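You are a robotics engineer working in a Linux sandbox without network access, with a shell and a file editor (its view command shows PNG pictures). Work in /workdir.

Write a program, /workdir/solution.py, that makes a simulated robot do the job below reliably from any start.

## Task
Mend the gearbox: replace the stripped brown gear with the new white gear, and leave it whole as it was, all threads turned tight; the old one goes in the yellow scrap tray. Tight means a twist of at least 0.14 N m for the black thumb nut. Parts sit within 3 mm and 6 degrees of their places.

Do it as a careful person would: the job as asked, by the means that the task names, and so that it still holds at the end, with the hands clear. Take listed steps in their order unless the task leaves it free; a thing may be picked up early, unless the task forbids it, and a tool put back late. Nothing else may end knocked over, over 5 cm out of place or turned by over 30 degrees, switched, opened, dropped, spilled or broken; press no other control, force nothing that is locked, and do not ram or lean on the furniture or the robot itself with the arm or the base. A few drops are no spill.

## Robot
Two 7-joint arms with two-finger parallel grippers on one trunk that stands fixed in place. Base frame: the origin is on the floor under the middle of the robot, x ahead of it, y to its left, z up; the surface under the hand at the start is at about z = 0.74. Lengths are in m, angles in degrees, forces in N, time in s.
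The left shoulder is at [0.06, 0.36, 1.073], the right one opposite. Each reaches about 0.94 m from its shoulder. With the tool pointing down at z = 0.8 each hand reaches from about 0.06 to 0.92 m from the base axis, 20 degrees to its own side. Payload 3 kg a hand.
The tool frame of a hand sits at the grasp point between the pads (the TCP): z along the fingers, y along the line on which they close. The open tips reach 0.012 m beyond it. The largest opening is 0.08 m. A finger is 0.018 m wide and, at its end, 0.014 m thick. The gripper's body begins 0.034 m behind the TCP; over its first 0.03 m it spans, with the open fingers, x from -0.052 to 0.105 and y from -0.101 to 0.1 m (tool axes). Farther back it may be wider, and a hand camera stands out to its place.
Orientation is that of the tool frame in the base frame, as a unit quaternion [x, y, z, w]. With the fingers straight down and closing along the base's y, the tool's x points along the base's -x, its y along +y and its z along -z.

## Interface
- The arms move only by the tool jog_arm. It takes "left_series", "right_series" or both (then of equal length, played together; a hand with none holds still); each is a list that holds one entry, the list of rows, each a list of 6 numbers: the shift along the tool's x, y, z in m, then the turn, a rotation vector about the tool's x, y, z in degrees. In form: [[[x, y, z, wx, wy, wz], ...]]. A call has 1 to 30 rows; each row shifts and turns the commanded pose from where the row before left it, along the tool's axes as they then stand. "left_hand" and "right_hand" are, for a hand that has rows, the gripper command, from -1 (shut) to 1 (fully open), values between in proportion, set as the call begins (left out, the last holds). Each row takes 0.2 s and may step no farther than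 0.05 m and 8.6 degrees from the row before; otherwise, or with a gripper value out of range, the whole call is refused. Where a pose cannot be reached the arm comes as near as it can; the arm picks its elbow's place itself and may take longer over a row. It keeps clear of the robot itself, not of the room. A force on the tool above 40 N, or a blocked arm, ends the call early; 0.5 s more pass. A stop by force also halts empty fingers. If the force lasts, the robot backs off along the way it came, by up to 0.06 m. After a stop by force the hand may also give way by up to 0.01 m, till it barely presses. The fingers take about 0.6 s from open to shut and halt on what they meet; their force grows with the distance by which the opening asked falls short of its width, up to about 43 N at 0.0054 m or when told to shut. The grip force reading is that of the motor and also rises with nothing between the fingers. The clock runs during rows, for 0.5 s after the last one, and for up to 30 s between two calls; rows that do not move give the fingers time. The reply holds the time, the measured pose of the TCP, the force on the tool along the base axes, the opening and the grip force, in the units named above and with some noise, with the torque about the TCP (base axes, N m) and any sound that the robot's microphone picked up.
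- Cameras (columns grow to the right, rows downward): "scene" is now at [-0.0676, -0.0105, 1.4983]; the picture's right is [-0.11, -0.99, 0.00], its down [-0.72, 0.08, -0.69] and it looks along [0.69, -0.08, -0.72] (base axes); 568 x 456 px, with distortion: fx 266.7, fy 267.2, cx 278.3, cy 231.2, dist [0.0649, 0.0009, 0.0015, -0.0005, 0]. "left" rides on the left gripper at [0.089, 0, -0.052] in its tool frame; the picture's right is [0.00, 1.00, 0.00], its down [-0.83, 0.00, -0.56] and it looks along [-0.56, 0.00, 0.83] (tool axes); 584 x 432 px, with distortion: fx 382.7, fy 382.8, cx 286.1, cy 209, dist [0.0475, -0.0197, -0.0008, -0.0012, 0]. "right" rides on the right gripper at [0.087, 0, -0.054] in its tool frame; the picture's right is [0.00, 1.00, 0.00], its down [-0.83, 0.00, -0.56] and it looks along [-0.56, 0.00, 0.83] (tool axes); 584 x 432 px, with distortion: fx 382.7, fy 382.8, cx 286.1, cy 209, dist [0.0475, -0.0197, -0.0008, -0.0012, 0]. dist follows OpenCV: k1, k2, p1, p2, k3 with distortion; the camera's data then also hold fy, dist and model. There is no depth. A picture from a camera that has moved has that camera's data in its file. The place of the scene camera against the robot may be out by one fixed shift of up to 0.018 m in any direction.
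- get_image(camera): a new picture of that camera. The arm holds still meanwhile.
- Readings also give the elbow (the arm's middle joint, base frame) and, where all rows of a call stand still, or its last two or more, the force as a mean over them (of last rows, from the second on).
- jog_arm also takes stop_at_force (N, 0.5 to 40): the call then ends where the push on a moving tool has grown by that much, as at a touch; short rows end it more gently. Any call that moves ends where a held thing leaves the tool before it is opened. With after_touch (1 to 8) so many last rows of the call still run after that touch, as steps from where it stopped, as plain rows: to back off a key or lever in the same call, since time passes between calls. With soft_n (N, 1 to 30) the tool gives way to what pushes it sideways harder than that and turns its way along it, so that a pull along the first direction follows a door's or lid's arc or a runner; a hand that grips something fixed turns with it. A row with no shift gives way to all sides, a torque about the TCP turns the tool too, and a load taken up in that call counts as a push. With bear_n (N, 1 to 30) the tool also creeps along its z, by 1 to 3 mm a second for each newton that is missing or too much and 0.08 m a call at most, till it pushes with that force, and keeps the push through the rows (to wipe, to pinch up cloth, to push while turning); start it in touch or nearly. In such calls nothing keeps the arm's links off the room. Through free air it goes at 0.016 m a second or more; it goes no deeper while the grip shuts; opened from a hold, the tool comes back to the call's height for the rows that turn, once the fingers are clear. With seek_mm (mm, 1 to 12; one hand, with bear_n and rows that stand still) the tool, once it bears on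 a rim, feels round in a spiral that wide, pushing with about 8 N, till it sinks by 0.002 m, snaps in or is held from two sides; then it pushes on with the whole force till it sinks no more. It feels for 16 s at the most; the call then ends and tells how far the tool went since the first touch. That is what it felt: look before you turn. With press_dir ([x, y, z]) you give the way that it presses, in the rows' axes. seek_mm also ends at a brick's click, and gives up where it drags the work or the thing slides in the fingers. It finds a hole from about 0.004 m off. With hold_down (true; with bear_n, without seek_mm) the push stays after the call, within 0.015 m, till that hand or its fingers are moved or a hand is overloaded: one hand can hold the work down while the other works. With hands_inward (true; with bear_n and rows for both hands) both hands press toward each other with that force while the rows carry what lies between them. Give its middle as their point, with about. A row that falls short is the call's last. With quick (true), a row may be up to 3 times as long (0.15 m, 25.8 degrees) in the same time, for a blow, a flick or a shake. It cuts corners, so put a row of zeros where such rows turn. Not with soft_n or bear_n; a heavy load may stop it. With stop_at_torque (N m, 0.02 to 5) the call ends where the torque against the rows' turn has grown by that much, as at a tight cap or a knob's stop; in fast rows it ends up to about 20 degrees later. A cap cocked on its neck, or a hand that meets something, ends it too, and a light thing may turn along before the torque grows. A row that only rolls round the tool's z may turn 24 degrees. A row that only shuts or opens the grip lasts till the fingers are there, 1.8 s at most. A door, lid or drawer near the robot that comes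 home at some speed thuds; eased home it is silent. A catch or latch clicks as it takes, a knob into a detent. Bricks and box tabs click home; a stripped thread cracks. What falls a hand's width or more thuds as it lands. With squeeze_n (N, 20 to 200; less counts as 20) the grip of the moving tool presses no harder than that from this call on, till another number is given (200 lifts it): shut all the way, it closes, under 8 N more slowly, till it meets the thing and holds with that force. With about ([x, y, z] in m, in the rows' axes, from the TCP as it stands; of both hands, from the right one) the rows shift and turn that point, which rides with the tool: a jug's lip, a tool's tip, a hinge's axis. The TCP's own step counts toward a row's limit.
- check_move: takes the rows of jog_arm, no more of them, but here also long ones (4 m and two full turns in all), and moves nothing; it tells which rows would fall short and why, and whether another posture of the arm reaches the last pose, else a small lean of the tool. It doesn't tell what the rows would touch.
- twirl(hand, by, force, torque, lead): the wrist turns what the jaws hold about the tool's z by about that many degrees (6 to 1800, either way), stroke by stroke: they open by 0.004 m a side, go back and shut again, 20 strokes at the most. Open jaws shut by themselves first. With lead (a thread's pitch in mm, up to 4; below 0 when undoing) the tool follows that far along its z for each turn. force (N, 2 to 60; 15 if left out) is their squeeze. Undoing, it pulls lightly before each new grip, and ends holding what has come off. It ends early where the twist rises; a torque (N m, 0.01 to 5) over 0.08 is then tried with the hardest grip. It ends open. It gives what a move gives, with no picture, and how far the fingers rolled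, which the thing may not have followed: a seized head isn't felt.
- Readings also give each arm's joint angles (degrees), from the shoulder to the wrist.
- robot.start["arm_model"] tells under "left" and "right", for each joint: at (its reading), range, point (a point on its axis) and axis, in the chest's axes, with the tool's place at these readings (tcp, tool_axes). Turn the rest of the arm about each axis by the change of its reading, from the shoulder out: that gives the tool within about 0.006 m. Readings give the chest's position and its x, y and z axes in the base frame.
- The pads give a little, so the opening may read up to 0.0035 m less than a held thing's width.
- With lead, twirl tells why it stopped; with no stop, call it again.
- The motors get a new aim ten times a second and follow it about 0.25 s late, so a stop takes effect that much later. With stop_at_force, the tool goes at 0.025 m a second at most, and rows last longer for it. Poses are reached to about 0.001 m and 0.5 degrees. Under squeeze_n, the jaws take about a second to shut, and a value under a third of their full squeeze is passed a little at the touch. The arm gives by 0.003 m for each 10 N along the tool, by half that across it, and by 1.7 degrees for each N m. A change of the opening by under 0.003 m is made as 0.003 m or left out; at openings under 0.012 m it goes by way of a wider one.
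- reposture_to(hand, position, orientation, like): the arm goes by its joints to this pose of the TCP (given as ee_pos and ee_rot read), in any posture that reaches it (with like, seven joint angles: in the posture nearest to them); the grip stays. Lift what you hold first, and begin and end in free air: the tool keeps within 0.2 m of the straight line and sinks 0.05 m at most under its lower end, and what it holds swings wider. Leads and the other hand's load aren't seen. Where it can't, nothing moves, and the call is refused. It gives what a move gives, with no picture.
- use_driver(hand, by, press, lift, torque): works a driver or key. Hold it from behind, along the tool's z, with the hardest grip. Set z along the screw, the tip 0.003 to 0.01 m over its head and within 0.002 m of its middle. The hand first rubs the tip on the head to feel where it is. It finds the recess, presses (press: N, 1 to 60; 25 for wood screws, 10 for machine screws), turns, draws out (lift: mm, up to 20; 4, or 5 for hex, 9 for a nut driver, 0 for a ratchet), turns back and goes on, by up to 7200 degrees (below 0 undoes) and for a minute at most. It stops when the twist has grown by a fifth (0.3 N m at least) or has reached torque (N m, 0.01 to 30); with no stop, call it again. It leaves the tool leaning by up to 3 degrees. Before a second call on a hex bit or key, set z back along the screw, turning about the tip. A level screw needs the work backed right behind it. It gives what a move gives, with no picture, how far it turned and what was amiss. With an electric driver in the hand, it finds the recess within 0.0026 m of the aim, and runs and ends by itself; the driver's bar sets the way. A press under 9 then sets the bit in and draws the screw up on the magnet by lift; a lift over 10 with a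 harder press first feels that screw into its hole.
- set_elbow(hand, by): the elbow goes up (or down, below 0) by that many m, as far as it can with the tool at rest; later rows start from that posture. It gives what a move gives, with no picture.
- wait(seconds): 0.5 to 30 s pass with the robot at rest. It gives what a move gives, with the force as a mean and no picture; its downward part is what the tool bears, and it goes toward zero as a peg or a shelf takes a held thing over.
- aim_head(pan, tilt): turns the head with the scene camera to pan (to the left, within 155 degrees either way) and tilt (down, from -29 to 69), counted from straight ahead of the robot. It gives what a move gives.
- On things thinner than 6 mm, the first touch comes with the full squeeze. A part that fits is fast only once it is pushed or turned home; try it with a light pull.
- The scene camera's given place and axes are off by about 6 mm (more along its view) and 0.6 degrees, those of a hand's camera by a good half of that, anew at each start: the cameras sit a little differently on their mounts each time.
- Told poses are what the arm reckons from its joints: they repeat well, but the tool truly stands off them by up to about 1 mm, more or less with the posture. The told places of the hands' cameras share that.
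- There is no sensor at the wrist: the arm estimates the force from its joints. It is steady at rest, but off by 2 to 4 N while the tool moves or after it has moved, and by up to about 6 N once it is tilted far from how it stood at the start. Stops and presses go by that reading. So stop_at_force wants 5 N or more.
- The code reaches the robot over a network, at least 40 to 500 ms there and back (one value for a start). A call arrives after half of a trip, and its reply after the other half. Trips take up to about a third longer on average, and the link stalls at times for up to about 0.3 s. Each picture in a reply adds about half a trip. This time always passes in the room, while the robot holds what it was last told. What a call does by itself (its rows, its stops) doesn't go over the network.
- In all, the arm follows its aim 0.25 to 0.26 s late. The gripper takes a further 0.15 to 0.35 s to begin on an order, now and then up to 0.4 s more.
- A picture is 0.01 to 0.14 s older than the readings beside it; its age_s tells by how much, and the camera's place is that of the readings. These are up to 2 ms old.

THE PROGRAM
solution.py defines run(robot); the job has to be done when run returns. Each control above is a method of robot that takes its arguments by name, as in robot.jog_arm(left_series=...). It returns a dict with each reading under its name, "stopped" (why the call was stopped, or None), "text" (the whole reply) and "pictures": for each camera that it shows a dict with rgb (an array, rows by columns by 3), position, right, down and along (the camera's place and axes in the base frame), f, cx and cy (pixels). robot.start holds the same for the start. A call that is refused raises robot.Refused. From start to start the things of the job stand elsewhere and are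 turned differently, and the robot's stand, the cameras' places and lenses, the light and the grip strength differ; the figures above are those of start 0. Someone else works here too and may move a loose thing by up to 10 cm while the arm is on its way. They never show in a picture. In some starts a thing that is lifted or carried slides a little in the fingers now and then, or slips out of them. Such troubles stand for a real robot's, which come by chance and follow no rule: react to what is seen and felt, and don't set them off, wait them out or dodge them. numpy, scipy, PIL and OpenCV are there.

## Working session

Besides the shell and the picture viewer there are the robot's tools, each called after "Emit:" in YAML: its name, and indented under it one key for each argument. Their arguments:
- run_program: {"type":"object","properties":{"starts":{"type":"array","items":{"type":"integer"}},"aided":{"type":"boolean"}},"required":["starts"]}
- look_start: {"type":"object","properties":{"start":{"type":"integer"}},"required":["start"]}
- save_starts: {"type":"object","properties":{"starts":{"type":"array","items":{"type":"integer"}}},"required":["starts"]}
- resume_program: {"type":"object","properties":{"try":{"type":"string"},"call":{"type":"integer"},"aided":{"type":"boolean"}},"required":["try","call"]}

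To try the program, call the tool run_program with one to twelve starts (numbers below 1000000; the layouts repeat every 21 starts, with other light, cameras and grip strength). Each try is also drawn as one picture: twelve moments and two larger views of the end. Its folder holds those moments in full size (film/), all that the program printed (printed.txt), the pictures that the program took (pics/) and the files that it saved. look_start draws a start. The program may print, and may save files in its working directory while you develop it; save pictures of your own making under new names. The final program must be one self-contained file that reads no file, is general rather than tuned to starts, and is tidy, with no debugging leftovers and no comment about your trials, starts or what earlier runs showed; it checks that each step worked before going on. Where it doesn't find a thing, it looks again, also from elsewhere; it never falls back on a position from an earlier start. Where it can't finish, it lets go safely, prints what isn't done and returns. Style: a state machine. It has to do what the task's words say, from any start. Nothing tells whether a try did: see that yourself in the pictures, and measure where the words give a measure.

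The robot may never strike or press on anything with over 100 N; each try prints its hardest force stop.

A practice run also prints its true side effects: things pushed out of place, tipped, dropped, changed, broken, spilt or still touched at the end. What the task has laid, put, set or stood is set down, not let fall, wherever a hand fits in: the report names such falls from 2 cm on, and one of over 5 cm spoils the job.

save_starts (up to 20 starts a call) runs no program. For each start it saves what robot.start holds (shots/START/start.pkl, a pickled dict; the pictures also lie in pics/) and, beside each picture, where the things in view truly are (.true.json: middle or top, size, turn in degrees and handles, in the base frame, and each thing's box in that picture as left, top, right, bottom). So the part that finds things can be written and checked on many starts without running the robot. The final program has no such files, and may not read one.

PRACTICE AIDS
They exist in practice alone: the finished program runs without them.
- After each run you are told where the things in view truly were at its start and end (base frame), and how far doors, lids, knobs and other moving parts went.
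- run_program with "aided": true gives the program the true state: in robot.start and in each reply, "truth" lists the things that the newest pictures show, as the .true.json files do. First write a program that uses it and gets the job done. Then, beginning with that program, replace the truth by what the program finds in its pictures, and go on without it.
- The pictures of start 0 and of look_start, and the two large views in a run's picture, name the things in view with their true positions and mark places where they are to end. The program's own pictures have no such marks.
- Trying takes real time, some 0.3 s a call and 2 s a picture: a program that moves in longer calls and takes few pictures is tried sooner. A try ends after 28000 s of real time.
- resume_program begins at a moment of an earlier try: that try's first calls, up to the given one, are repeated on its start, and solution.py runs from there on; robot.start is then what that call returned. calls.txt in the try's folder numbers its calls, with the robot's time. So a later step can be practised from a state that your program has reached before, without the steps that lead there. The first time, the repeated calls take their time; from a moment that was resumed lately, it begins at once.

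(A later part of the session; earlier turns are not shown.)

```bash
cd /workdir && cat dev/off.py dev/data1.py dev/lay.py; cat tmp/mont.py
```

```text
"""offline helpers"""
import glob,pickle,json,time,sys,types
src=''.join(open(f).read() for f in sorted(glob.glob('/workdir/src/[0-9]*.py')))
exec(compile(src,'src','exec'))
np.set_printoptions(suppress=True,linewidth=200,precision=2)
def fake(side='left'): return types.SimpleNamespace(mount=np.eye(4),side=side,pose=np.eye(4),opening=0.08)
def place(s,side):
    d=pickle.load(open(f'/workdir/shots/{s}/start.pkl','rb')); T=shift(*d[side+'_ee_pos']); T[:3,:3]=Rotation.from_quat(d[side+'_ee_rot']).as_matrix()
    return inverse(T)@told_pose(d['pictures'][side])
def load(f,h):
    if not hasattr(h,'camera_place'): h.camera_place=place(int(f.split('_start')[1].split('/')[0]),h.side)
    d=pickle.load(open(f,'rb')); h.pose=shift(*d['p']); h.pose[:3,:3]=d['R']; h.opening=d['w']
    v=View(d['P'],h); v.truth={t['name']:t for t in d.get('truth') or []}; v.name=f; return v
def start_view(s,side,h=None):
    h=h or fake(side); d=pickle.load(open(f'/workdir/shots/{s}/start.pkl','rb'))
    h.pose=shift(*d[side+'_ee_pos']); h.pose[:3,:3]=Rotation.from_quat(d[side+'_ee_rot']).as_matrix(); h.opening=d[side+'_width']
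    h.camera_place=place(s,side); v=View(d['pictures'][side],h); v.name=f'{s}{side}'; return v
def start_truth(s):
    T={}
    for f in glob.glob(f'/workdir/shots/{s}/pics/*.true.json'):
        for t in json.load(open(f))['things']: T[t['name']]=t
    return T
def closed(box,names=('green gear','brown gear','cover','nut')): return {'gearbox':box,**{n:box@SEATS[n] for n in names}}
def vec(T): return np.r_[T[:3,3]*1000,rotation_vector(T)]
def draw(v,outs,k=2):
    img=cv2.resize(v.rgb[...,::-1],None,fx=k,fy=k,interpolation=cv2.INTER_CUBIC); img=(255*(img.clip(0,255)/255.)**0.7).astype(np.uint8)
    for o in outs:
        if o is None: continue
        uv=o.project(o.pose)[0]; ok=(o.weights>0.1)&(abs(o.misses(o.pose))<0.8)
        for u,g in zip(uv,ok): cv2.circle(img,tuple(np.round(((u+0.5)*k-0.5)*8).astype(int)),8,(0,0,255) if g else (255,0,0),-1,cv2.LINE_AA,3)
    return img
import pickle, time
np.set_printoptions(suppress=True, linewidth=200)
DOWN=turn(y=180)
class H:
    def __init__(s,robot,side):
        s.robot,s.side=robot,side; s.sh=np.array([0.06,0.36 if side=='left' else -0.36,1.073]); s.read(robot.start)
    def read(s,r):
        s.r=r; s.pose=shift(*r[s.side+'_ee_pos']); s.pose[:3,:3]=Rotation.from_quat(r[s.side+'_ee_rot']).as_matrix(); s.w=r[s.side+'_width']; return r
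    def rows(s,goals,pace):
        rows=[]; at=s.pose
        for g in goals:
            rv=rotation_vector(inverse(at)@g); d=g[:3,3]-at[:3,3]
            n=max(1,int(np.ceil(max(np.linalg.norm(d)/pace,np.linalg.norm(rv)/8))))
            for k in range(n):
                rows.append([float(v) for v in np.r_[(at@turn(*rv*k/n))[:3,:3].T@d/n,rv/n]])
            at=g
        return rows
    def jog(s,rows,opening=None,**kw):
        if opening is not None: kw[s.side+'_hand']=opening/0.04-1
        return s.read(s.robot.jog_arm(**{s.side+'_series':[rows]},**kw))
    def move(s,*goals,opening=None,pace=0.045,still=1,**kw):
        rows=s.rows(goals,pace)+[[0.0]*6]*still
        for i in range(0,len(rows),30):
            r=s.jog(rows[i:i+30],opening,**kw)
            if r['stopped'] or 'out of reach' in r['text']: print('   !!',r['time_s'],str(r['stopped'])[:90],'out of reach' in r['text']); break
        s.err=np.round((s.pose[:3,3]-goals[-1][:3,3])*1000,1)
    def pic(s,tag):
        r=s.robot.get_image(camera=s.side); P=r['pictures'][s.side]
        pickle.dump(dict(P=P,p=s.pose[:3,3],R=s.pose[:3,:3],w=s.w,side=s.side,truth=r.get('truth')),open(f'v_{s.side}_{tag}.pkl','wb'))
        return {t['name']:t for t in r.get('truth',[])}
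    def margin(s,T):
        d=T[:2,3]-s.sh[:2]; W=T[:3,3]-0.2069*T[:3,2]; W[:2]-=0.088*d/np.linalg.norm(d)
        return 0.7194-np.linalg.norm(W-s.sh)
    def az(s,T): d=T[:2,3]-s.sh[:2]; return np.degrees(np.arctan2(d[1],d[0]))
def run(robot):
    T={t['name']:t for t in robot.start['truth']}
    box=shift(*T['large green gear']['centre'][:2],TABLE); W=T['new white gear']
    hands=[H(robot,'left'),H(robot,'right')]
    white=shift(*W['centre'][:2],TABLE)
    hands.sort(key=lambda h:h.margin(white@DOWN))
    rest=lambda h: shift(0.42,np.sign(h.sh[1])*0.46,1.05)@DOWN
    hands[1].move(rest(hands[1]))
    for h in hands:
        for i,(yaw,lean) in enumerate([(-60,0),(0,22),(60,0)]):
            g=box@shift(0,0.007,0.035)@turn(z=h.az(box)+yaw)@DOWN@turn(y=-lean)@shift(z=-0.09)
            while h.margin(g)<0.02:
                d=h.sh[:2]-g[:2,3]; g=shift(*0.005*d/np.linalg.norm(d))@g
            h.move(g); T=h.pic(f'cal{i}'); print(h.side,i,h.r['time_s'],h.err,h.r[h.side+'_joint angles'])
        if h is hands[0]: h.move(raised(h.pose,0.06),rest(h))
    say=lambda tag,T: print(tag,h.r['time_s'],'tcp',h.pose[:3,3],h.err,'w',h.w,h.r[h.side+'_grip_force'],[ (T[n]['centre'],T[n]['yaw'],T[n]['tilt']) for n in T if n=='new white gear'],[T[n]['centre'] for n in T if 'tray' in n])
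    say('start',{'new white gear':W})
    for k in range(2):
        g=white@turn(z=h.az(white))@shift(z=0.024)@DOWN
        h.move(raised(g,0.07),opening=0.03); T=h.pic(f'white{k}'); say('above',T)
        if 'new white gear' not in T: return
        w2=shift(*T['new white gear']['centre'][:2],TABLE)
        if apart(w2,white)>0.003:
            white=w2; g=white@turn(z=h.az(white))@shift(z=0.024)@DOWN; h.move(raised(g,0.07)); say('moved',h.pic(f'moved{k}'))
        h.move(g,pace=0.02); h.jog([[0.0]*6]*4,0.0)
        h.move(raised(g,0.065),pace=0.02); say('lifted',h.pic(f'lift{k}'))
        h.move(box@shift(0,0.031,0.089)@turn(z=h.az(white))@DOWN@shift(x=0.02),pace=0.03); say('carried',h.pic(f'carry{k}'))
        h.move(raised(g,0.065),raised(g,0.008),pace=0.03); h.move(raised(g,-0.004),pace=0.002,still=0,stop_at_force=6)
        h.jog([[0.0]*6]*4,0.03); h.move(raised(g,0.07)); T=h.pic(f'put{k}'); say('put',T)
        if 'new white gear' not in T: return
        white=shift(*T['new white gear']['centre'][:2],TABLE)
import json,glob,pickle,numpy as np
for s in range(21):
    T={}
    for f in glob.glob(f'shots/{s}/pics/*.true.json'):
        for t in json.load(open(f))['things']: T[t['name']]=t
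    d=pickle.load(open(f'shots/{s}/start.pkl','rb'))
    g=np.array(T['large green gear']['centre'])
    rel=lambda n:(np.round((np.array(T[n]['centre'])-g)[:2]*1000).astype(int).tolist(),int(T[n]['yaw'])) if n in T else None
    others=[(n.split()[-1][:6],np.round((np.array(t['centre'])-g)[:2]*1000).astype(int).tolist()) for n,t in T.items() if 'centre' in t and not any(k in n for k in ('gear','nut','tray'))]
    others=[o for o in others if np.hypot(*o[1])<260]
    print(s,g[:2],T['large green gear']['yaw'],'W',rel('new white gear')[0],'T',rel('yellow scrap tray'),' '.join(f'{a}{b}'.replace(' ','') for a,b in others))
print({k:(type(v).__name__) for k,v in d.items()})
print(d['text'])
import cv2,sys,numpy as np
def mont(files,cols,out,scale=1.0):
    ims=[cv2.imread(f) for f in files]
    h=max(i.shape[0] for i in ims); w=max(i.shape[1] for i in ims)
    rows=(len(ims)+cols-1)//cols
    M=np.zeros((rows*h,cols*w,3),np.uint8)
    for k,i in enumerate(ims):
        M[(k//cols)*h:(k//cols)*h+i.shape[0],(k%cols)*w:(k%cols)*w+i.shape[1]]=i
    if scale!=1: M=cv2.resize(M,None,fx=scale,fy=scale,interpolation=cv2.INTER_AREA if scale<1 else cv2.INTER_CUBIC)
    cv2.imwrite(out,M)
if __name__=='__main__':
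    mont(sys.argv[4:],int(sys.argv[2]),sys.argv[1],float(sys.argv[3]))
```

```bash
cd /workdir && cat dev/base.py dev/ex7.py dev/ex6.py; ls runs/010_start0 runs/010_start0/film; head -c 2500 runs/010_start0/printed.txt; python dev/lay.py | head -22
```

```text
import numpy as np, cv2, pickle, time
from scipy.spatial.transform import Rotation as Rot
np.set_printoptions(suppress=True, linewidth=200)
def down(yaw=0.0, lean=0.0):
    """Tool pointing down, turned by yaw about base z; lean tips the fingers away from the camera."""
    R0 = np.array([[-1.,0,0],[0,1,0],[0,0,-1]])
    return Rot.from_euler('z', yaw, degrees=True).as_matrix() @ R0 @ Rot.from_euler('y', -lean, degrees=True).as_matrix()
STILL=[0.0]*6
LOG=[]
def G(w): return float(np.clip(w/0.04-1,-1,1))
class Arm:
    def __init__(s, robot, side, last):
        s.robot, s.side = robot, side
        s.note(last)
    def note(s, r):
        s.r = r
        s.p = np.array(r[s.side+'_ee_pos']); s.R = Rot.from_quat(r[s.side+'_ee_rot']).as_matrix()
        s.f = np.array(r[s.side+'_wrist_force']); s.w = r[s.side+'_width']; s.tq=np.array(r[s.side+'_torque'])
        return r
    def rows(s, p, R, step=0.04, turn=8.0):
        p0, R0 = s.p, s.R
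        rv = Rot.from_matrix(R0.T @ R).as_rotvec()
        d = np.asarray(p) - p0
        n = max(1, int(np.ceil(max(np.linalg.norm(d)/step, np.degrees(np.linalg.norm(rv))/turn))))
        out = []; Rk = R0
        for k in range(n):
            out.append([float(v) for v in np.r_[Rk.T @ d / n, np.degrees(rv)/n]])
            Rk = Rk @ Rot.from_rotvec(rv/n).as_matrix()
        return out
    def jog(s, rows, grip=None, **kw):
        a = {s.side+'_series': [rows]}
        if grip is not None: a[s.side+'_hand'] = float(grip)
        return s.note(s.robot.jog_arm(**a, **kw))
    def go(s, p, R=None, grip=None, step=0.04, turn=8.0, still=1, **kw):
        R = s.R if R is None else R
        rows = s.rows(p, R, step, turn)+[STILL]*still
        for i in range(0, len(rows), 30):
            r = s.jog(rows[i:i+30], grip, **kw)
            if r['stopped']: break
        s.cp, s.cR = np.array(p, float), R.copy()
        return r
    def fine(s,p,R,n=3,tol=0.00015):
        s.go(p,R)
        for k in range(n):
            if np.linalg.norm(s.p-p)<tol: break
            s.go(p,R)
    def err(s):
        return np.round((s.p-s.cp)*1000,2), np.round(np.degrees(Rot.from_matrix(s.R @ s.cR.T).as_rotvec()),2)
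    def say(s,tag):
        r=s.r
        extra=[l for l in r['text'].split('\n') if not l.startswith(('left_','right_','chest','head','time_s','left joints','right joints','stops so','stopped'))]
        print(f"{tag}: t={r['time_s']} p={s.p} rv={np.round(np.degrees(Rot.from_matrix(s.R@down().T).as_rotvec()),2)} f={s.f} tq={s.tq} w={s.w} gf={r[s.side+'_grip_force']} stop={str(r['stopped'])[:110]} {extra}")
    def pic(s,tag):
        r=s.robot.get_image(camera=s.side)
        P=r['pictures'][s.side]
        cv2.imwrite(f'v_{tag}.png',P['rgb'][...,::-1])
        pickle.dump(dict(P=P,p=s.p,R=s.R,w=s.w,side=s.side,truth=r.get('truth')),open(f'v_{tag}.pkl','wb'))
        return r
def truth(r):
    return {x['name']: x for x in r.get('truth')}
def tsay(r,*names):
    T=truth(r)
    for n in T:
        if any(k in n for k in names): print('   TRUTH',n,T[n].get('centre'),T[n].get('yaw'),T[n].get('tilt'),T[n].get('foot_top_z'))
def shift(A,d,step=0.02,still=1,grip=None,**kw):
    d=np.array(d,float); n=max(1,int(np.ceil(np.linalg.norm(d)/step)))
    return A.jog([[float(v) for v in A.R.T@d/n]+[0,0,0]]*n+[STILL]*still,grip,**kw)
def touch(A,depth,force=6,step=0.002):
    return shift(A,[0,0,-depth],step=step,still=0,stop_at_force=force)
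def phases(A,tag,xy,zs,name,angles):
    for a in angles:
        shift(A,[0,0,0.011],step=0.004)
        if A.r['stopped']: A.say('lift failed'); return
        A.go([*xy,zs+0.011],down(-60+a))
        touch(A,0.016,force=7); A.say(f'{tag} {a} touch'); tsay(A.r,name,'white gear')
        if A.p[2]>zs+0.001:
            A.pic(f'{tag}_{a}')
            A.jog([[0,0,0,0,0,1.5]]*6,bear_n=6); A.say(tag+' turn'); tsay(A.r,name,'white gear')
def run(robot):
    A = Arm(robot,'left',robot.start)
    R=down(-60)
    A.go([0.735,0.021,0.7822],R,step=0.01)
    A.jog([STILL]*5,grip=-1,squeeze_n=30); A.say('green shut'); zg=A.p[2]
    phases(A,'green',[0.735,0.021],zg,'green gear',[2,5.5])
    shift(A,[0,0,0.035],step=0.005)
    A.go([0.63,0.04,0.82],R); A.go([0.63,0.04,0.775],R)
    touch(A,0.015); zgt=A.p[2]
    A.jog([STILL]*4,grip=G(0.022))
    shift(A,[0,0,0.05])
    A.go([0.735,0.052,0.81],R); A.go([0.735,0.052,0.778],R,step=0.01)
    A.jog([STILL]*5,grip=-1,squeeze_n=30); A.say('white shut'); zw=A.p[2]
    phases(A,'white',[0.735,0.052],zw,'white gear',[2,4,6,12])
    A.jog([STILL]*4,grip=G(0.022))
    shift(A,[0,0,0.04]); A.pic('white_only')
    A.go([0.63,0.04,0.82],R); A.go([0.63,0.04,zgt],R,step=0.01)
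    A.jog([STILL]*5,grip=-1,squeeze_n=30)
    shift(A,[0,0,0.05],step=0.02)
    A.go([0.735,0.021,zg+0.034],R,still=2)
    touch(A,0.04,force=7); A.say('green touch'); tsay(A.pic('green_touch'),'green gear','white gear')
    if A.p[2]>zg+0.001:
        A.jog([[0,0,0,0,0,1.5]]*6,bear_n=6); A.say('green turn'); tsay(A.r,'green gear','white gear')
    A.jog([STILL]*4,grip=G(0.022))
    shift(A,[0,0,0.04]); A.pic('both')
def phases(A,tag,xy,zs,name,angles):
    for a in angles:
        shift(A,[0,0,0.013],step=0.004)
        A.go([*xy,zs+0.012],down(-60+a))
        touch(A,0.016,force=7); A.say(f'{tag} {a} touch'); tsay(A.r,name,'white')
        if A.p[2]>zs+0.001:
            A.pic(f'{tag}_{a}')
            A.jog([[0,0,0,0,0,1.5]]*6,bear_n=6); A.say(tag+' turn'); tsay(A.r,name,'white')
def run(robot):
    A = Arm(robot,'left',robot.start)
    R=down(-60)
    A.go([0.735,0.021,0.7822],R,step=0.01)
    A.jog([STILL]*5,grip=-1,squeeze_n=30); A.say('green shut'); zg=A.p[2]
    phases(A,'green',[0.735,0.021],zg,'green',[2,4,5.5])
    shift(A,[0,0,0.035],step=0.005)
    A.go([0.63,0.04,0.82],R); A.go([0.63,0.04,0.775],R)
    touch(A,0.015); zgt=A.p[2]
    A.jog([STILL]*4,grip=G(0.022))
    shift(A,[0,0,0.05])
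    A.go([0.735,0.052,0.81],R); A.go([0.735,0.052,0.778],R,step=0.01)
    A.jog([STILL]*5,grip=-1,squeeze_n=30); A.say('white shut'); zw=A.p[2]
    phases(A,'white',[0.735,0.052],zw,'white',[2,4,6,12])
    A.jog([STILL]*4,grip=G(0.022))
    shift(A,[0,0,0.04]); A.pic('white_only')
    A.go([0.63,0.04,0.82],R); A.go([0.63,0.04,zgt],R,step=0.01)
    A.jog([STILL]*5,grip=-1,squeeze_n=30)
    shift(A,[0,0,0.05],step=0.02)
    A.go([0.735,0.021,zg+0.034],R,still=2)
    touch(A,0.04,force=7); A.say('green touch'); tsay(A.pic('green_touch'),'green','white')
    if A.p[2]>zg+0.001:
        A.jog([[0,0,0,0,0,1.5]]*6,bear_n=6); A.say('green turn'); tsay(A.r,'green','white')
    A.jog([STILL]*4,grip=G(0.022))
    shift(A,[0,0,0.04]); A.pic('both')
    R=down(0)
    A.go([0.70,0.24,0.82],R,grip=G(0.03)); A.pic('cover_table2'); A.go([0.7005,0.24,0.7605],R,step=0.01)
    A.jog([STILL]*5,grip=-1,squeeze_n=30); A.say('cover shut')
    shift(A,[0,0,0.065],step=0.02)
    A.go([0.735,0.0357,0.82],R,still=2); tsay(A.pic('cover_over'),'cover')
    touch(A,0.03,force=7); A.say('cover touch'); tsay(A.pic('cover_touch'),'cover')
    A.jog([STILL]*4,grip=G(0.03))
    shift(A,[0,0,0.03]); tsay(A.pic('cover_on'),'cover')
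    A.go([0.65,-0.02,0.82],R); A.go([0.65,-0.02,0.755],R,step=0.01)
    A.jog([STILL]*5,grip=-1,squeeze_n=30); A.say('nut shut')
    shift(A,[0,0,0.065],step=0.02)
    A.go([0.735,-0.022,0.82],R,still=2); tsay(A.pic('nut_over'),'nut')
    touch(A,0.02,force=6); A.say('nut touch'); tsay(A.pic('nut_touch'),'nut')
    for k in range(4):
        r=A.note(robot.twirl(hand='left',by=[360,1800,720,360][k],lead=1.0,force=25,torque=0.2)); A.say('twirl')
        tsay(A.pic(f'nut_on{k}'),'nut')
        if r['stopped']: break
    shift(A,[0,0,0.04]); tsay(A.pic('end'),'nut','cover','gear')
runs/010_start0:
calls.txt
film
film.png
pics
printed.txt
solution.py
v_both.pkl
v_both.png
v_green_touch.pkl
v_green_touch.png
v_white_only.pkl
v_white_only.png

runs/010_start0/film:
00_300s.png
01_316s.png
02_316s.png
03_336s.png
04_354s.png
05_354s.png
06_373s.png
07_373s.png
08_393s.png
09_418s.png
10_418s.png
11_423s.png
green shut: t=345.1 p=[0.7351 0.0208 0.782 ] rv=[ -0.12  -0.36 -59.9 ] f=[ 0.4 -2.5  0.5] tq=[0.04 0.19 0.04] w=0.0133 gf=26.9 stop=None []
green 2 touch: t=351.1 p=[0.735  0.0206 0.7821] rv=[  0.12   0.   -58.  ] f=[-0.7 -1.5  0.6] tq=[ 0.21 -0.1   0.17] w=0.0133 gf=26.7 stop=stopped in row 8 (left hand): the force on the tool changed by as much as was asked; the commanded pose now li []
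   TRUTH new white gear [0.735, 0.052, 0.765] -66.0 0 [0.754, 0.777]
   TRUTH large green gear [0.735, 0.021, 0.766] -89.0 0 [0.754, 0.777]
green 5.5 touch: t=357.0 p=[0.735  0.0207 0.7822] rv=[ -0.12   0.   -54.51] f=[-0.5 -4.1 -1.2] tq=[0.12 0.12 0.01] w=0.0133 gf=26.4 stop=stopped in row 8 (left hand): the force on the tool changed by as much as was asked; the commanded pose now li []
   TRUTH new white gear [0.735, 0.052, 0.765] -66.0 0 [0.754, 0.777]
   TRUTH large green gear [0.735, 0.021, 0.766] -85.0 0 [0.754, 0.777]
white shut: t=375.4 p=[0.7354 0.0513 0.7785] rv=[  0.     0.   -60.26] f=[0.  0.7 0.6] tq=[ 0.05  0.02 -0.03] w=0.0122 gf=24.4 stop=None []
white 2 touch: t=381.1 p=[0.7352 0.0513 0.7783] rv=[  0.     0.   -58.15] f=[ 0.  -0.4  2.4] tq=[ 0.12 -0.01  0.18] w=0.0122 gf=24.4 stop=stopped in row 8 (left hand): the force on the tool changed by as much as was asked; the commanded pose now li []
   TRUTH new white gear [0.735, 0.052, 0.765] -64.0 1 [0.754, 0.777]
white 4 touch: t=386.9 p=[0.735  0.0513 0.7782] rv=[ -0.12   0.   -55.95] f=[ 0.  -4.1  1.7] tq=[0.16 0.08 0.06] w=0.0122 gf=24.1 stop=stopped in row 8 (left hand): the force on the tool changed by as much as was asked; the commanded pose now li []
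   TRUTH new white gear [0.735, 0.052, 0.765] -62.0 1 [0.754, 0.777]
white 6 touch: t=392.8 p=[0.735  0.0515 0.7783] rv=[  0.24  -0.12 -54.1 ] f=[ 1.3 -2.9  1.4] tq=[ 0.14 -0.03  0.1 ] w=0.0122 gf=23.8 stop=stopped in row 8 (left hand): the force on the tool changed by as much as was asked; the commanded pose now li []
   TRUTH new white gear [0.735, 0.052, 0.765] -60.0 0 [0.754, 0.777]
white 12 touch: t=398.7 p=[0.7353 0.0515 0.7784] rv=[  0.12   0.35 -47.9 ] f=[ 1.4 -4.2  1.2] tq=[ 0.27  0.23 -0.05] w=0.0122 gf=23.7 stop=stopped in row 8 (left hand): the force on the tool changed by as much as was asked; the commanded pose now li []
   TRUTH new white gear [0.735, 0.052, 0.765] -53.0 0 [0.754, 0.777]
green touch: t=418.1 p=[0.7348 0.0208 0.7819] rv=[  0.    -0.12 -59.9 ] f=[0.1 0.1 0.4] tq=[0.16 0.05 0.08] w=0.0133 gf=27.5 stop=stopped in row 20 (left h0 [0.735 0.021] -90.0 W [-106, 102] T ([-69, -152], -66) screwd[110,-131] block[103,173] block[108,225] block[108,121]
1 [0.785 0.071] -90.0 W [-111, 16] T ([-32, -191], -60) 
2 [ 0.735 -0.029] -90.0 W [-24, 175] T ([-71, -135], -90) block[103,173] block[108,225] block[108,121] block[155,177] block[150,125]
3 [0.685 0.071] -90.0 W [-74, -49] T ([-45, -168], -80) block[103,173] block[108,121] block[108,225] screwd[110,-131] block[150,125] block[155,177]
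4 [0.735 0.021] -90.0 W [-7, -155] T ([-109, 31], -131) block[108,225] block[103,173] block[108,121] block[155,177] block[150,125]
5 [0.685 0.071] -90.0 W [-108, -56] T ([-110, -167], -90) block[103,173] block[108,225] block[108,121] block[155,177] screwd[110,-131]
6 [ 0.685 -0.029] -90.0 W [-128, 111] T ([-110, -170], -84) block[103,173] block[108,225] block[108,121] block[155,177] block[150,125] screwd[110,-131]
7 [ 0.685 -0.079] -90.0 W [-42, 189] T ([-108, 25], -157) block[108,225] screwd[110,-131] block[103,173] block[108,121] block[155,177]
8 [0.685 0.021] -90.0 W [-81, 171] T ([-2, -178], 174) block[108,225] block[103,173] block[108,121] block[155,177] block[150,125] screwd[110,-131]
9 [ 0.735 -0.079] -90.0 W [-65, 146] T ([-80, -227], -64) 
10 [0.735 0.071] -90.0 W [-143, 130] T ([-25, -152], -123) screwd[110,-131]
11 [0.735 0.071] -90.0 W [-105, -37] T ([-104, -204], -95) block[103,173] block[108,121] block[108,225] block[150,125] block[155,177] screwd[110,-131]
12 [0.785 0.021] -90.0 W [13, 139] T ([-52, -148], -60) screwd[110,-131]
13 [0.685 0.021] -90.0 W [-134, 46] T ([-24, -213], -74) block[103,173] block[108,225] block[108,121] block[155,177] block[150,125]
14 [ 0.735 -0.029] -90.0 W [-106, 206] T ([-113, -10], 71) block[108,225] block[103,173]
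15 [0.785 0.121] -90.0 W [0, 243] T ([-121, 55], -21) 
16 [0.785 0.021] -90.0 W [-38, 104] T ([-15, -238], -121) 
17 [0.735 0.121] -90.0 W [-79, 131] T ([-85, -166], -113) block[108,225] block[103,173]
18 [ 0.735 -0.079] -90.0 W [-26, 217] T ([-76, -162], -66) block[108,225] block[103,173] screwd[110,-131] block[108,121]
19 [0.735 0.021] -90.0 W [-50, -150] T ([-25, 168], -79) screwd[110,-131] block[108,225] block[103,173] block[108,121]
20 [0.735 0.021] -90.0 W [25, 219] T ([-60, -189], -126) screwd[110,-131]
{'stopped': 'NoneType', 'text': 'str', 'time_s': 'float', 'left_ee_pos': 'list', 'left_ee_rot': 'list', 'left_wrist_force': 'list', 'left_torque': 'list', 'left_width': 'float', 'left_grip_force': 'float', 'left_joint angles': 'list', 'left_elbow': 'list', 'right_ee_pos': 'list', 'right_ee_rot': 'list', 'right_wrist_force': 'list', 'right_torque': 'list', 'right_width': 'float', 'right_grip_force': 'float', 'right_joint angles': 'list', 'right_elbow': 'list', 'chest position': 'list', 'chest axes': 'list', 'head pan, tilt': 'list', 'pictures': 'dict', 'arm_model': 'dict'}
```

```bash
cd /workdir && cat dev/t8.py dev/t1.py dev/t3.py; grep -rh -m2 -A14 "fingers rolled" runs/00[4-8]*/printed.txt | head -80
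```

```text
from off import *
KEY={'gearbox':'large green gear','white gear':'new white gear','tray':'yellow scrap tray'}
for s in range(int(sys.argv[1]),int(sys.argv[2])):
    T=start_truth(s); line=f'{s:2d}'; t0=time.time()
    views=[start_view(s,side) for side in ('left','right')]
    for n,k in KEY.items():
        line+=f' |{n[:3]}'
        for v in views:
            tr=shift(*T[k]['centre'][:2],TABLE)@turn(z=T[k]['yaw']+(90 if n=='gearbox' else 0))
            c=spot(v,n,{}); good=[x for x in c if apart(x[0],tr)<0.025]; bad=[x[1] for x in c if apart(x[0],tr)>=0.04]
            line+=(f' {good[0][1]:.2f}/{apart(good[0][0],tr)*1000:2.0f}'+(f'/{wrap(heading(good[0][0])-heading(tr),SHAPES[n].period):3.0f}' if n!='white gear' else '') if good else ' ---    ')+f' ({max(bad+[0]):.2f})'
    print(line,round(time.time()-t0,1))
from off import *
ims=[]; M={}
for s in (2,3,4,7,10,12):
    T=start_truth(s); box=shift(*T['large green gear']['centre'][:2],TABLE)
    for side in ('left','right'):
        h=fake(side); outs=[]; t=time.time()
        for i in range(3):
            v=load(f'../runs/011_start{s}/v_{side}_cal{i}.pkl',h)
            sc=closed(box); names=['gearbox','cover','nut']
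            o=measure(v,sc,names,[5,5,5,1,1,2],lattice(*level_moves(12,1),(box[:3,3]-v.eye,9,3)),[0]); outs.append(o)
        b=calibrate(h,outs,outs[1].pose); M[s,side]=(h.mount,b)
        print(s,side,np.array([o.quality for o in outs]),'mount',vec(h.mount),'box',vec(inverse(box)@b),'per view',np.array([vec(inverse(b)@o.view.camera@inverse(o.view.told)@o.pose)[:3] for o in outs]).ravel(),round(time.time()-t,1))
        if s in (3,10) and side=='left':
            h.mount=np.eye(4); ims.append(np.hstack([draw(o.view,[o])[100:700,250:900] for o in outs]))
cv2.imwrite('../tmp/a.png',np.vstack(ims)); pickle.dump(M,open('mounts.pkl','wb'))
from off import *
M=pickle.load(open('mounts.pkl','rb')); tiles=[]
for s in (2,3,4,7,10,12):
    for f in sorted(glob.glob(f'../runs/011_start{s}/v_*_[wlcp][hiau][iftr]*.pkl')):
        if 'cal' in f or '1.pkl' in f: continue
        side=f.split('v_')[1].split('_')[0]; h=fake(side); h.mount,b=M[s,side]; v=load(f,h)
        t=v.truth['new white gear']; p=shift(*t['centre'][:2],t['foot_top_z'][0]); sc={'white gear':p,**closed(b)}
        t0=time.time(); o=measure(v,sc,['white gear'],[3,3,2,3,3,5],lattice(*level_moves(4,0.5)))
        print(s,f.split('_')[-1][:-4],len(o.points),round(o.quality,2),vec(o.pose)-vec(p),'in hand',vec(inverse(v.tool@turn(y=180))@o.pose)[:5],round(time.time()-t0,2))
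        if s in (3,10) and 'put' not in f:
            c=(o.project(o.pose)[0].mean(0)*3).astype(int); im=cv2.copyMakeBorder(draw(v,[o],3),300,300,300,300,0); tiles.append(im[c[1]+70:c[1]+480,c[0]:c[0]+600])
cv2.imwrite('../tmp/a.png',np.vstack([np.hstack(tiles[:3]),np.hstack(tiles[3:6])]))
twirl: t=84.0 p=[ 0.7348 -0.0227  0.7992] rv=[ 0.57 -0.46  0.46] f=[ 0.2 -0.5  0.4] tq=[ 0.27 -0.01  0.02] w=0.0324 gf=0.1 stop=None ['fingers rolled: -720.0', 'strokes: 5']
   TRUTH black thumb nut [0.735, -0.022, 0.792] -90.0 0 [0.785, 0.799]
time_s: 84.0
left_ee_pos: [0.7348, -0.0227, 0.7992]
left_ee_rot: [-0.004, 1.0, 0.005, 0.004]
left_wrist_force: [0.2, -0.5, 0.4]
left_mean force: [0.12, -0.49, 0.59]
left_torque: [0.27, -0.01, 0.02]
left_width: 0.0324
left_grip_force: 0.1
left_joint angles: [28.4, 63.2, 2.3, 59.2, -3.3, 57.6, 31.6]
left_elbow: [0.3392, 0.2061, 1.1418]
right_ee_pos: [0.45, -0.3497, 1.0501]
right_ee_rot: [0.0, 1.0, 0.0, 0.0]
right_wrist_force: [-0.3, -0.7, 0.2]
--
fingers rolled: -720.0
strokes: 5
twirl: t=144.9 p=[ 0.7346 -0.0226  0.801 ] rv=[ 1.6  -0.46  0.8 ] f=[0.1 1.2 0.3] tq=[-0.1  -0.03  0.03] w=0.0324 gf=0.0 stop=None ['fingers rolled: -720.0', 'strokes: 5']
   TRUTH black thumb nut [0.735, -0.022, 0.794] -89.0 0 [0.787, 0.801]
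twirl: t=203.6 p=[ 0.7353 -0.0228  0.8087] rv=[ 1.95 -0.8   1.26] f=[0.  0.2 0.8] tq=[ 0.02  0.   -0.21] w=0.0202 gf=27.6 stop=it has come off its thread and is still held ['fingers rolled: -720.0', 'strokes: 5', 'stopped: it has come off its thread and is still held']
   TRUTH black thumb nut [0.735, -0.022, 0.801] -89.0 0 [0.793, 0.808]
```

View /workdir/start0/pics/000_scene.png

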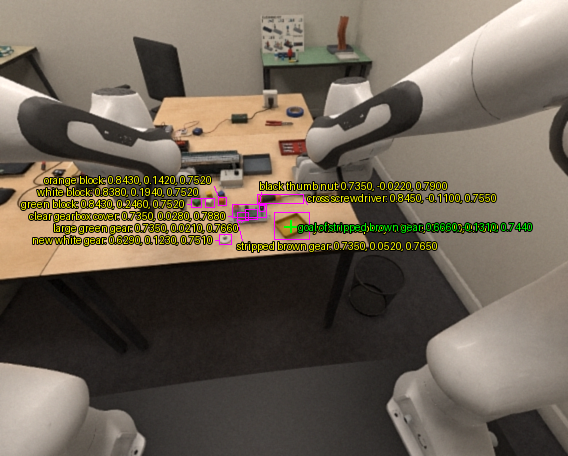

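```bash
cd /workdir && python tmp/mont.py tmp/a.png 3 1.0 shots/0/pics/000_left.png shots/0/pics/000_right.png runs/010_start0/v_both.png runs/010_start0/v_green_touch.png runs/010_start0/v_white_only.png $(ls runs/009_start0/v_nut_over.png); ls runs/009_start0 runs/008_start0 runs/007_start0 runs/005_start0; cat shots/0/pics/000_left.true.json | head -c 2500
```

```text
runs/005_start0:
calls.txt
film
film.png
pics
printed.txt
solution.py
v_nut_above.pkl
v_nut_above.png
v_nut_at.pkl
v_nut_at.png
v_nut_shut.pkl
v_nut_shut.png
v_nut_tw0.pkl
v_nut_tw0.png
v_nut_tw1.pkl
v_nut_tw1.png
v_nut_tw2.pkl
v_nut_tw2.png

runs/007_start0:
calls.txt
film
film.png
pics
printed.txt
solution.py
v_bare_-90_0.pkl
v_bare_-90_0.png
v_bare_0_0.pkl
v_bare_0_0.png
v_bare_0_25.pkl
v_bare_0_25.png
v_bare_70_0.pkl
v_bare_70_0.png
v_brown_above.pkl
v_brown_above.png
v_brown_at.pkl
v_brown_at.png
v_brown_held.pkl
v_brown_held.png
v_brown_held2.pkl
v_brown_held2.png
v_brown_shut.pkl
v_brown_shut.png
v_brown_tray.pkl
v_brown_tray.png
v_cover_above.pkl
v_cover_above.png
v_cover_above2.pkl
v_cover_above2.png
v_cover_at.pkl
v_cover_at.png
v_cover_held.pkl
v_cover_held.png
v_cover_held2.pkl
v_cover_held2.png
v_cover_shut.pkl
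v_cover_shut.png
v_cover_table.pkl
v_cover_table.png
v_green_above.pkl
v_green_above.png
v_green_at.pkl
v_green_at.png
v_green_held.pkl
v_green_held.png
v_green_held2.pkl
v_green_held2.png
v_green_shut.pkl
v_green_shut.png
v_green_table.pkl
v_green_table.png
v_nut_held.pkl
v_nut_held.png
v_nut_held2.pkl
v_nut_held2.png
v_nut_table.pkl
v_nut_table.png
v_open_-90_0.pkl
v_open_-90_0.png
v_open_0_0.pkl
v_open_0_0.png
v_open_0_25.pkl
v_open_0_25.png
v_open_70_0.pkl
v_open_70_0.png
v_white_above.pkl
v_white_above.png
v_white_above2.pkl
v_white_above2.png
v_white_at.pkl
v_white_at.png
v_white_held.pkl
v_white_held.png
v_white_over.pkl
v_white_over.png
v_white_shut.pkl
v_white_shut.png

runs/008_start0:
calls.txt
film
film.png
pics
printed.txt
solution.py
v_bare_-60_0.pkl
v_bare_-60_0.png
v_bare_0_25.pkl
v_bare_0_25.png
v_brown_above.pkl
v_brown_above.png
v_brown_held.pkl
v_brown_held.png
v_brown_held2.pkl
v_brown_held2.png
v_brown_shut.pkl
v_brown_shut.png
v_brown_tray.pkl
v_brown_tray.png
v_green_above.pkl
v_green_above.png
v_green_at.pkl
v_green_at.png
v_green_done.pkl
v_green_done.png
v_green_held.pkl
v_green_held.png
v_green_held2.pkl
v_green_held2.png
v_green_over.pkl
v_green_over.png
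v_green_shut.pkl
v_green_shut.png
v_green_shut2.pkl
v_green_shut2.png
v_green_table.pkl
v_green_table.png
v_green_touch.pkl
v_green_touch.png
v_white_above.pkl
v_white_above.png
v_white_done.pkl
v_white_done.png
v_white_held.pkl
v_white_held.png
v_white_over.pkl
v_white_over.png
v_white_shut.pkl
v_white_shut.png
v_white_touch.pkl
v_white_touch.png

runs/009_start0:
calls.txt
film
film.png
pics
printed.txt
solution.py
v_both.pkl
v_both.png
v_cover_on.pkl
v_cover_on.png
v_cover_over.pkl
v_cover_over.png
v_cover_table2.pkl
v_cover_table2.png
v_cover_touch.pkl
v_cover_touch.png
v_end.pkl
v_end.png
v_green_touch.pkl
v_green_touch.png
v_nut_on0.pkl
v_nut_on0.png
v_nut_on1.pkl
v_nut_on1.png
v_nut_on2.pkl
v_nut_on2.png
v_nut_on3.pkl
v_nut_on3.png
v_nut_over.pkl
v_nut_over.png
v_nut_touch.pkl
v_nut_touch.png
v_white_12.pkl
v_white_12.png
v_white_4.pkl
v_white_4.png
v_white_6.pkl
v_white_6.png
v_white_only.pkl
v_white_only.png
{"time_s": 0.0, "things": [{"name": "new white gear", "centre": [0.629, 0.123, 0.751], "size": [0.043, 0.043, 0.022], "yaw": -67.0, "tilt": 0, "foot_top_z": [0.74, 0.763], "box": [138, 170, 188, 214]}, {"name": "large green gear", "centre": [0.735, 0.021, 0.766], "size": [0.047, 0.047, 0.023], "yaw": -90.0, "tilt": 0, "foot_top_z": [0.754, 0.777], "box": [53, 268, 102, 304]}, {"name": "clear gearbox cover", "centre": [0.735, 0.028, 0.788], "size": [0.129, 0.056, 0.021], "yaw": -90.0, "tilt": 0, "foot_top_z": [0.778, 0.799], "box": [5, 276, 149, 319]}, {"name": "black thumb nut", "centre": [0.735, -0.022, 0.79], "size": [0.021, 0.021, 0.014], "yaw": -90.0, "tilt": 0, "foot_top_z": [0.783, 0.797], "box": [10, 296, 38, 318]}, {"name": "stripped brown gear", "centre": [0.735, 0.052, 0.765], "size": [0.043, 0.043, 0.022], "yaw": -90.0, "tilt": 0, "foot_top_z": [0.754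, 0.777], "box": [91, 265, 135, 299]}, {"name": "scrap", "top": [0.666, -0.131, 0.744], "size": [0.104, 0.084], "yaw": -66.0}, {"name": "yellow scrap tray", "centre": [0.666, -0.131, 0.751], "size": [0.11, 0.09, 0.022], "yaw": -66.0, "tilt": 0, "foot_top_z": [0.74, 0.762], "box": [-16, 230, -11, 245]}, {"name": "cross screwdriver", "centre": [0.845, -0.11, 0.755], "size": [0.204, 0.034, 0.031], "yaw": -82.0, "tilt": 0, "foot_top_z": [0.74, 0.771], "handles": [[0.837, -0.054, 0.755]], "box": [-17, 326, 51, 355]}, {"name": "white block", "centre": [0.838, 0.194, 0.752], "size": [0.025, 0.025, 0.025], "yaw": -22.0, "tilt": 0, "foot_top_z": [0.74, 0.765], "box": [235, 321, 261, 353]}, {"name": "green block", "centre": [0.843, 0.246, 0.752], "size": [0.025, 0.025, 0.025], "yaw": -39.0, "tilt": 0, "foot_top_z": [0.74, 0.765], "box": [275, 323, 302, 356]}, {"name": "orange block", "centre": [0.843, 0.142, 0.752], "size": [0.025, 0.025, 0.025], "yaw": -5.0, "tilt": 0, "foot_top_z": [0.74, 0.765], "box": [194, 326, 218, 355]}, {"name": "parts scale tare button", "centre": [0.874, -0.325, 0.759], "handles": [[0.874, -0.325, 0.761]], "moves": "slides", "axis": [0.0, 0.0, -1.0], "now": -0.0, "shut_open": [0.0, 0.002]}, {"name": "front carton flap", "centre": [0.878, 0.387, 0.825], "handles": [[0.859, 0.387, 0.835]], "moves": "turns", "axis": [0.0, 1.0, 0.0], "pivot": [0.902, 0.387, 0.815], "now": 25.0, "shut_open": [180.0, 0.0], "box": [357, 409, 471, 414]}]}
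```

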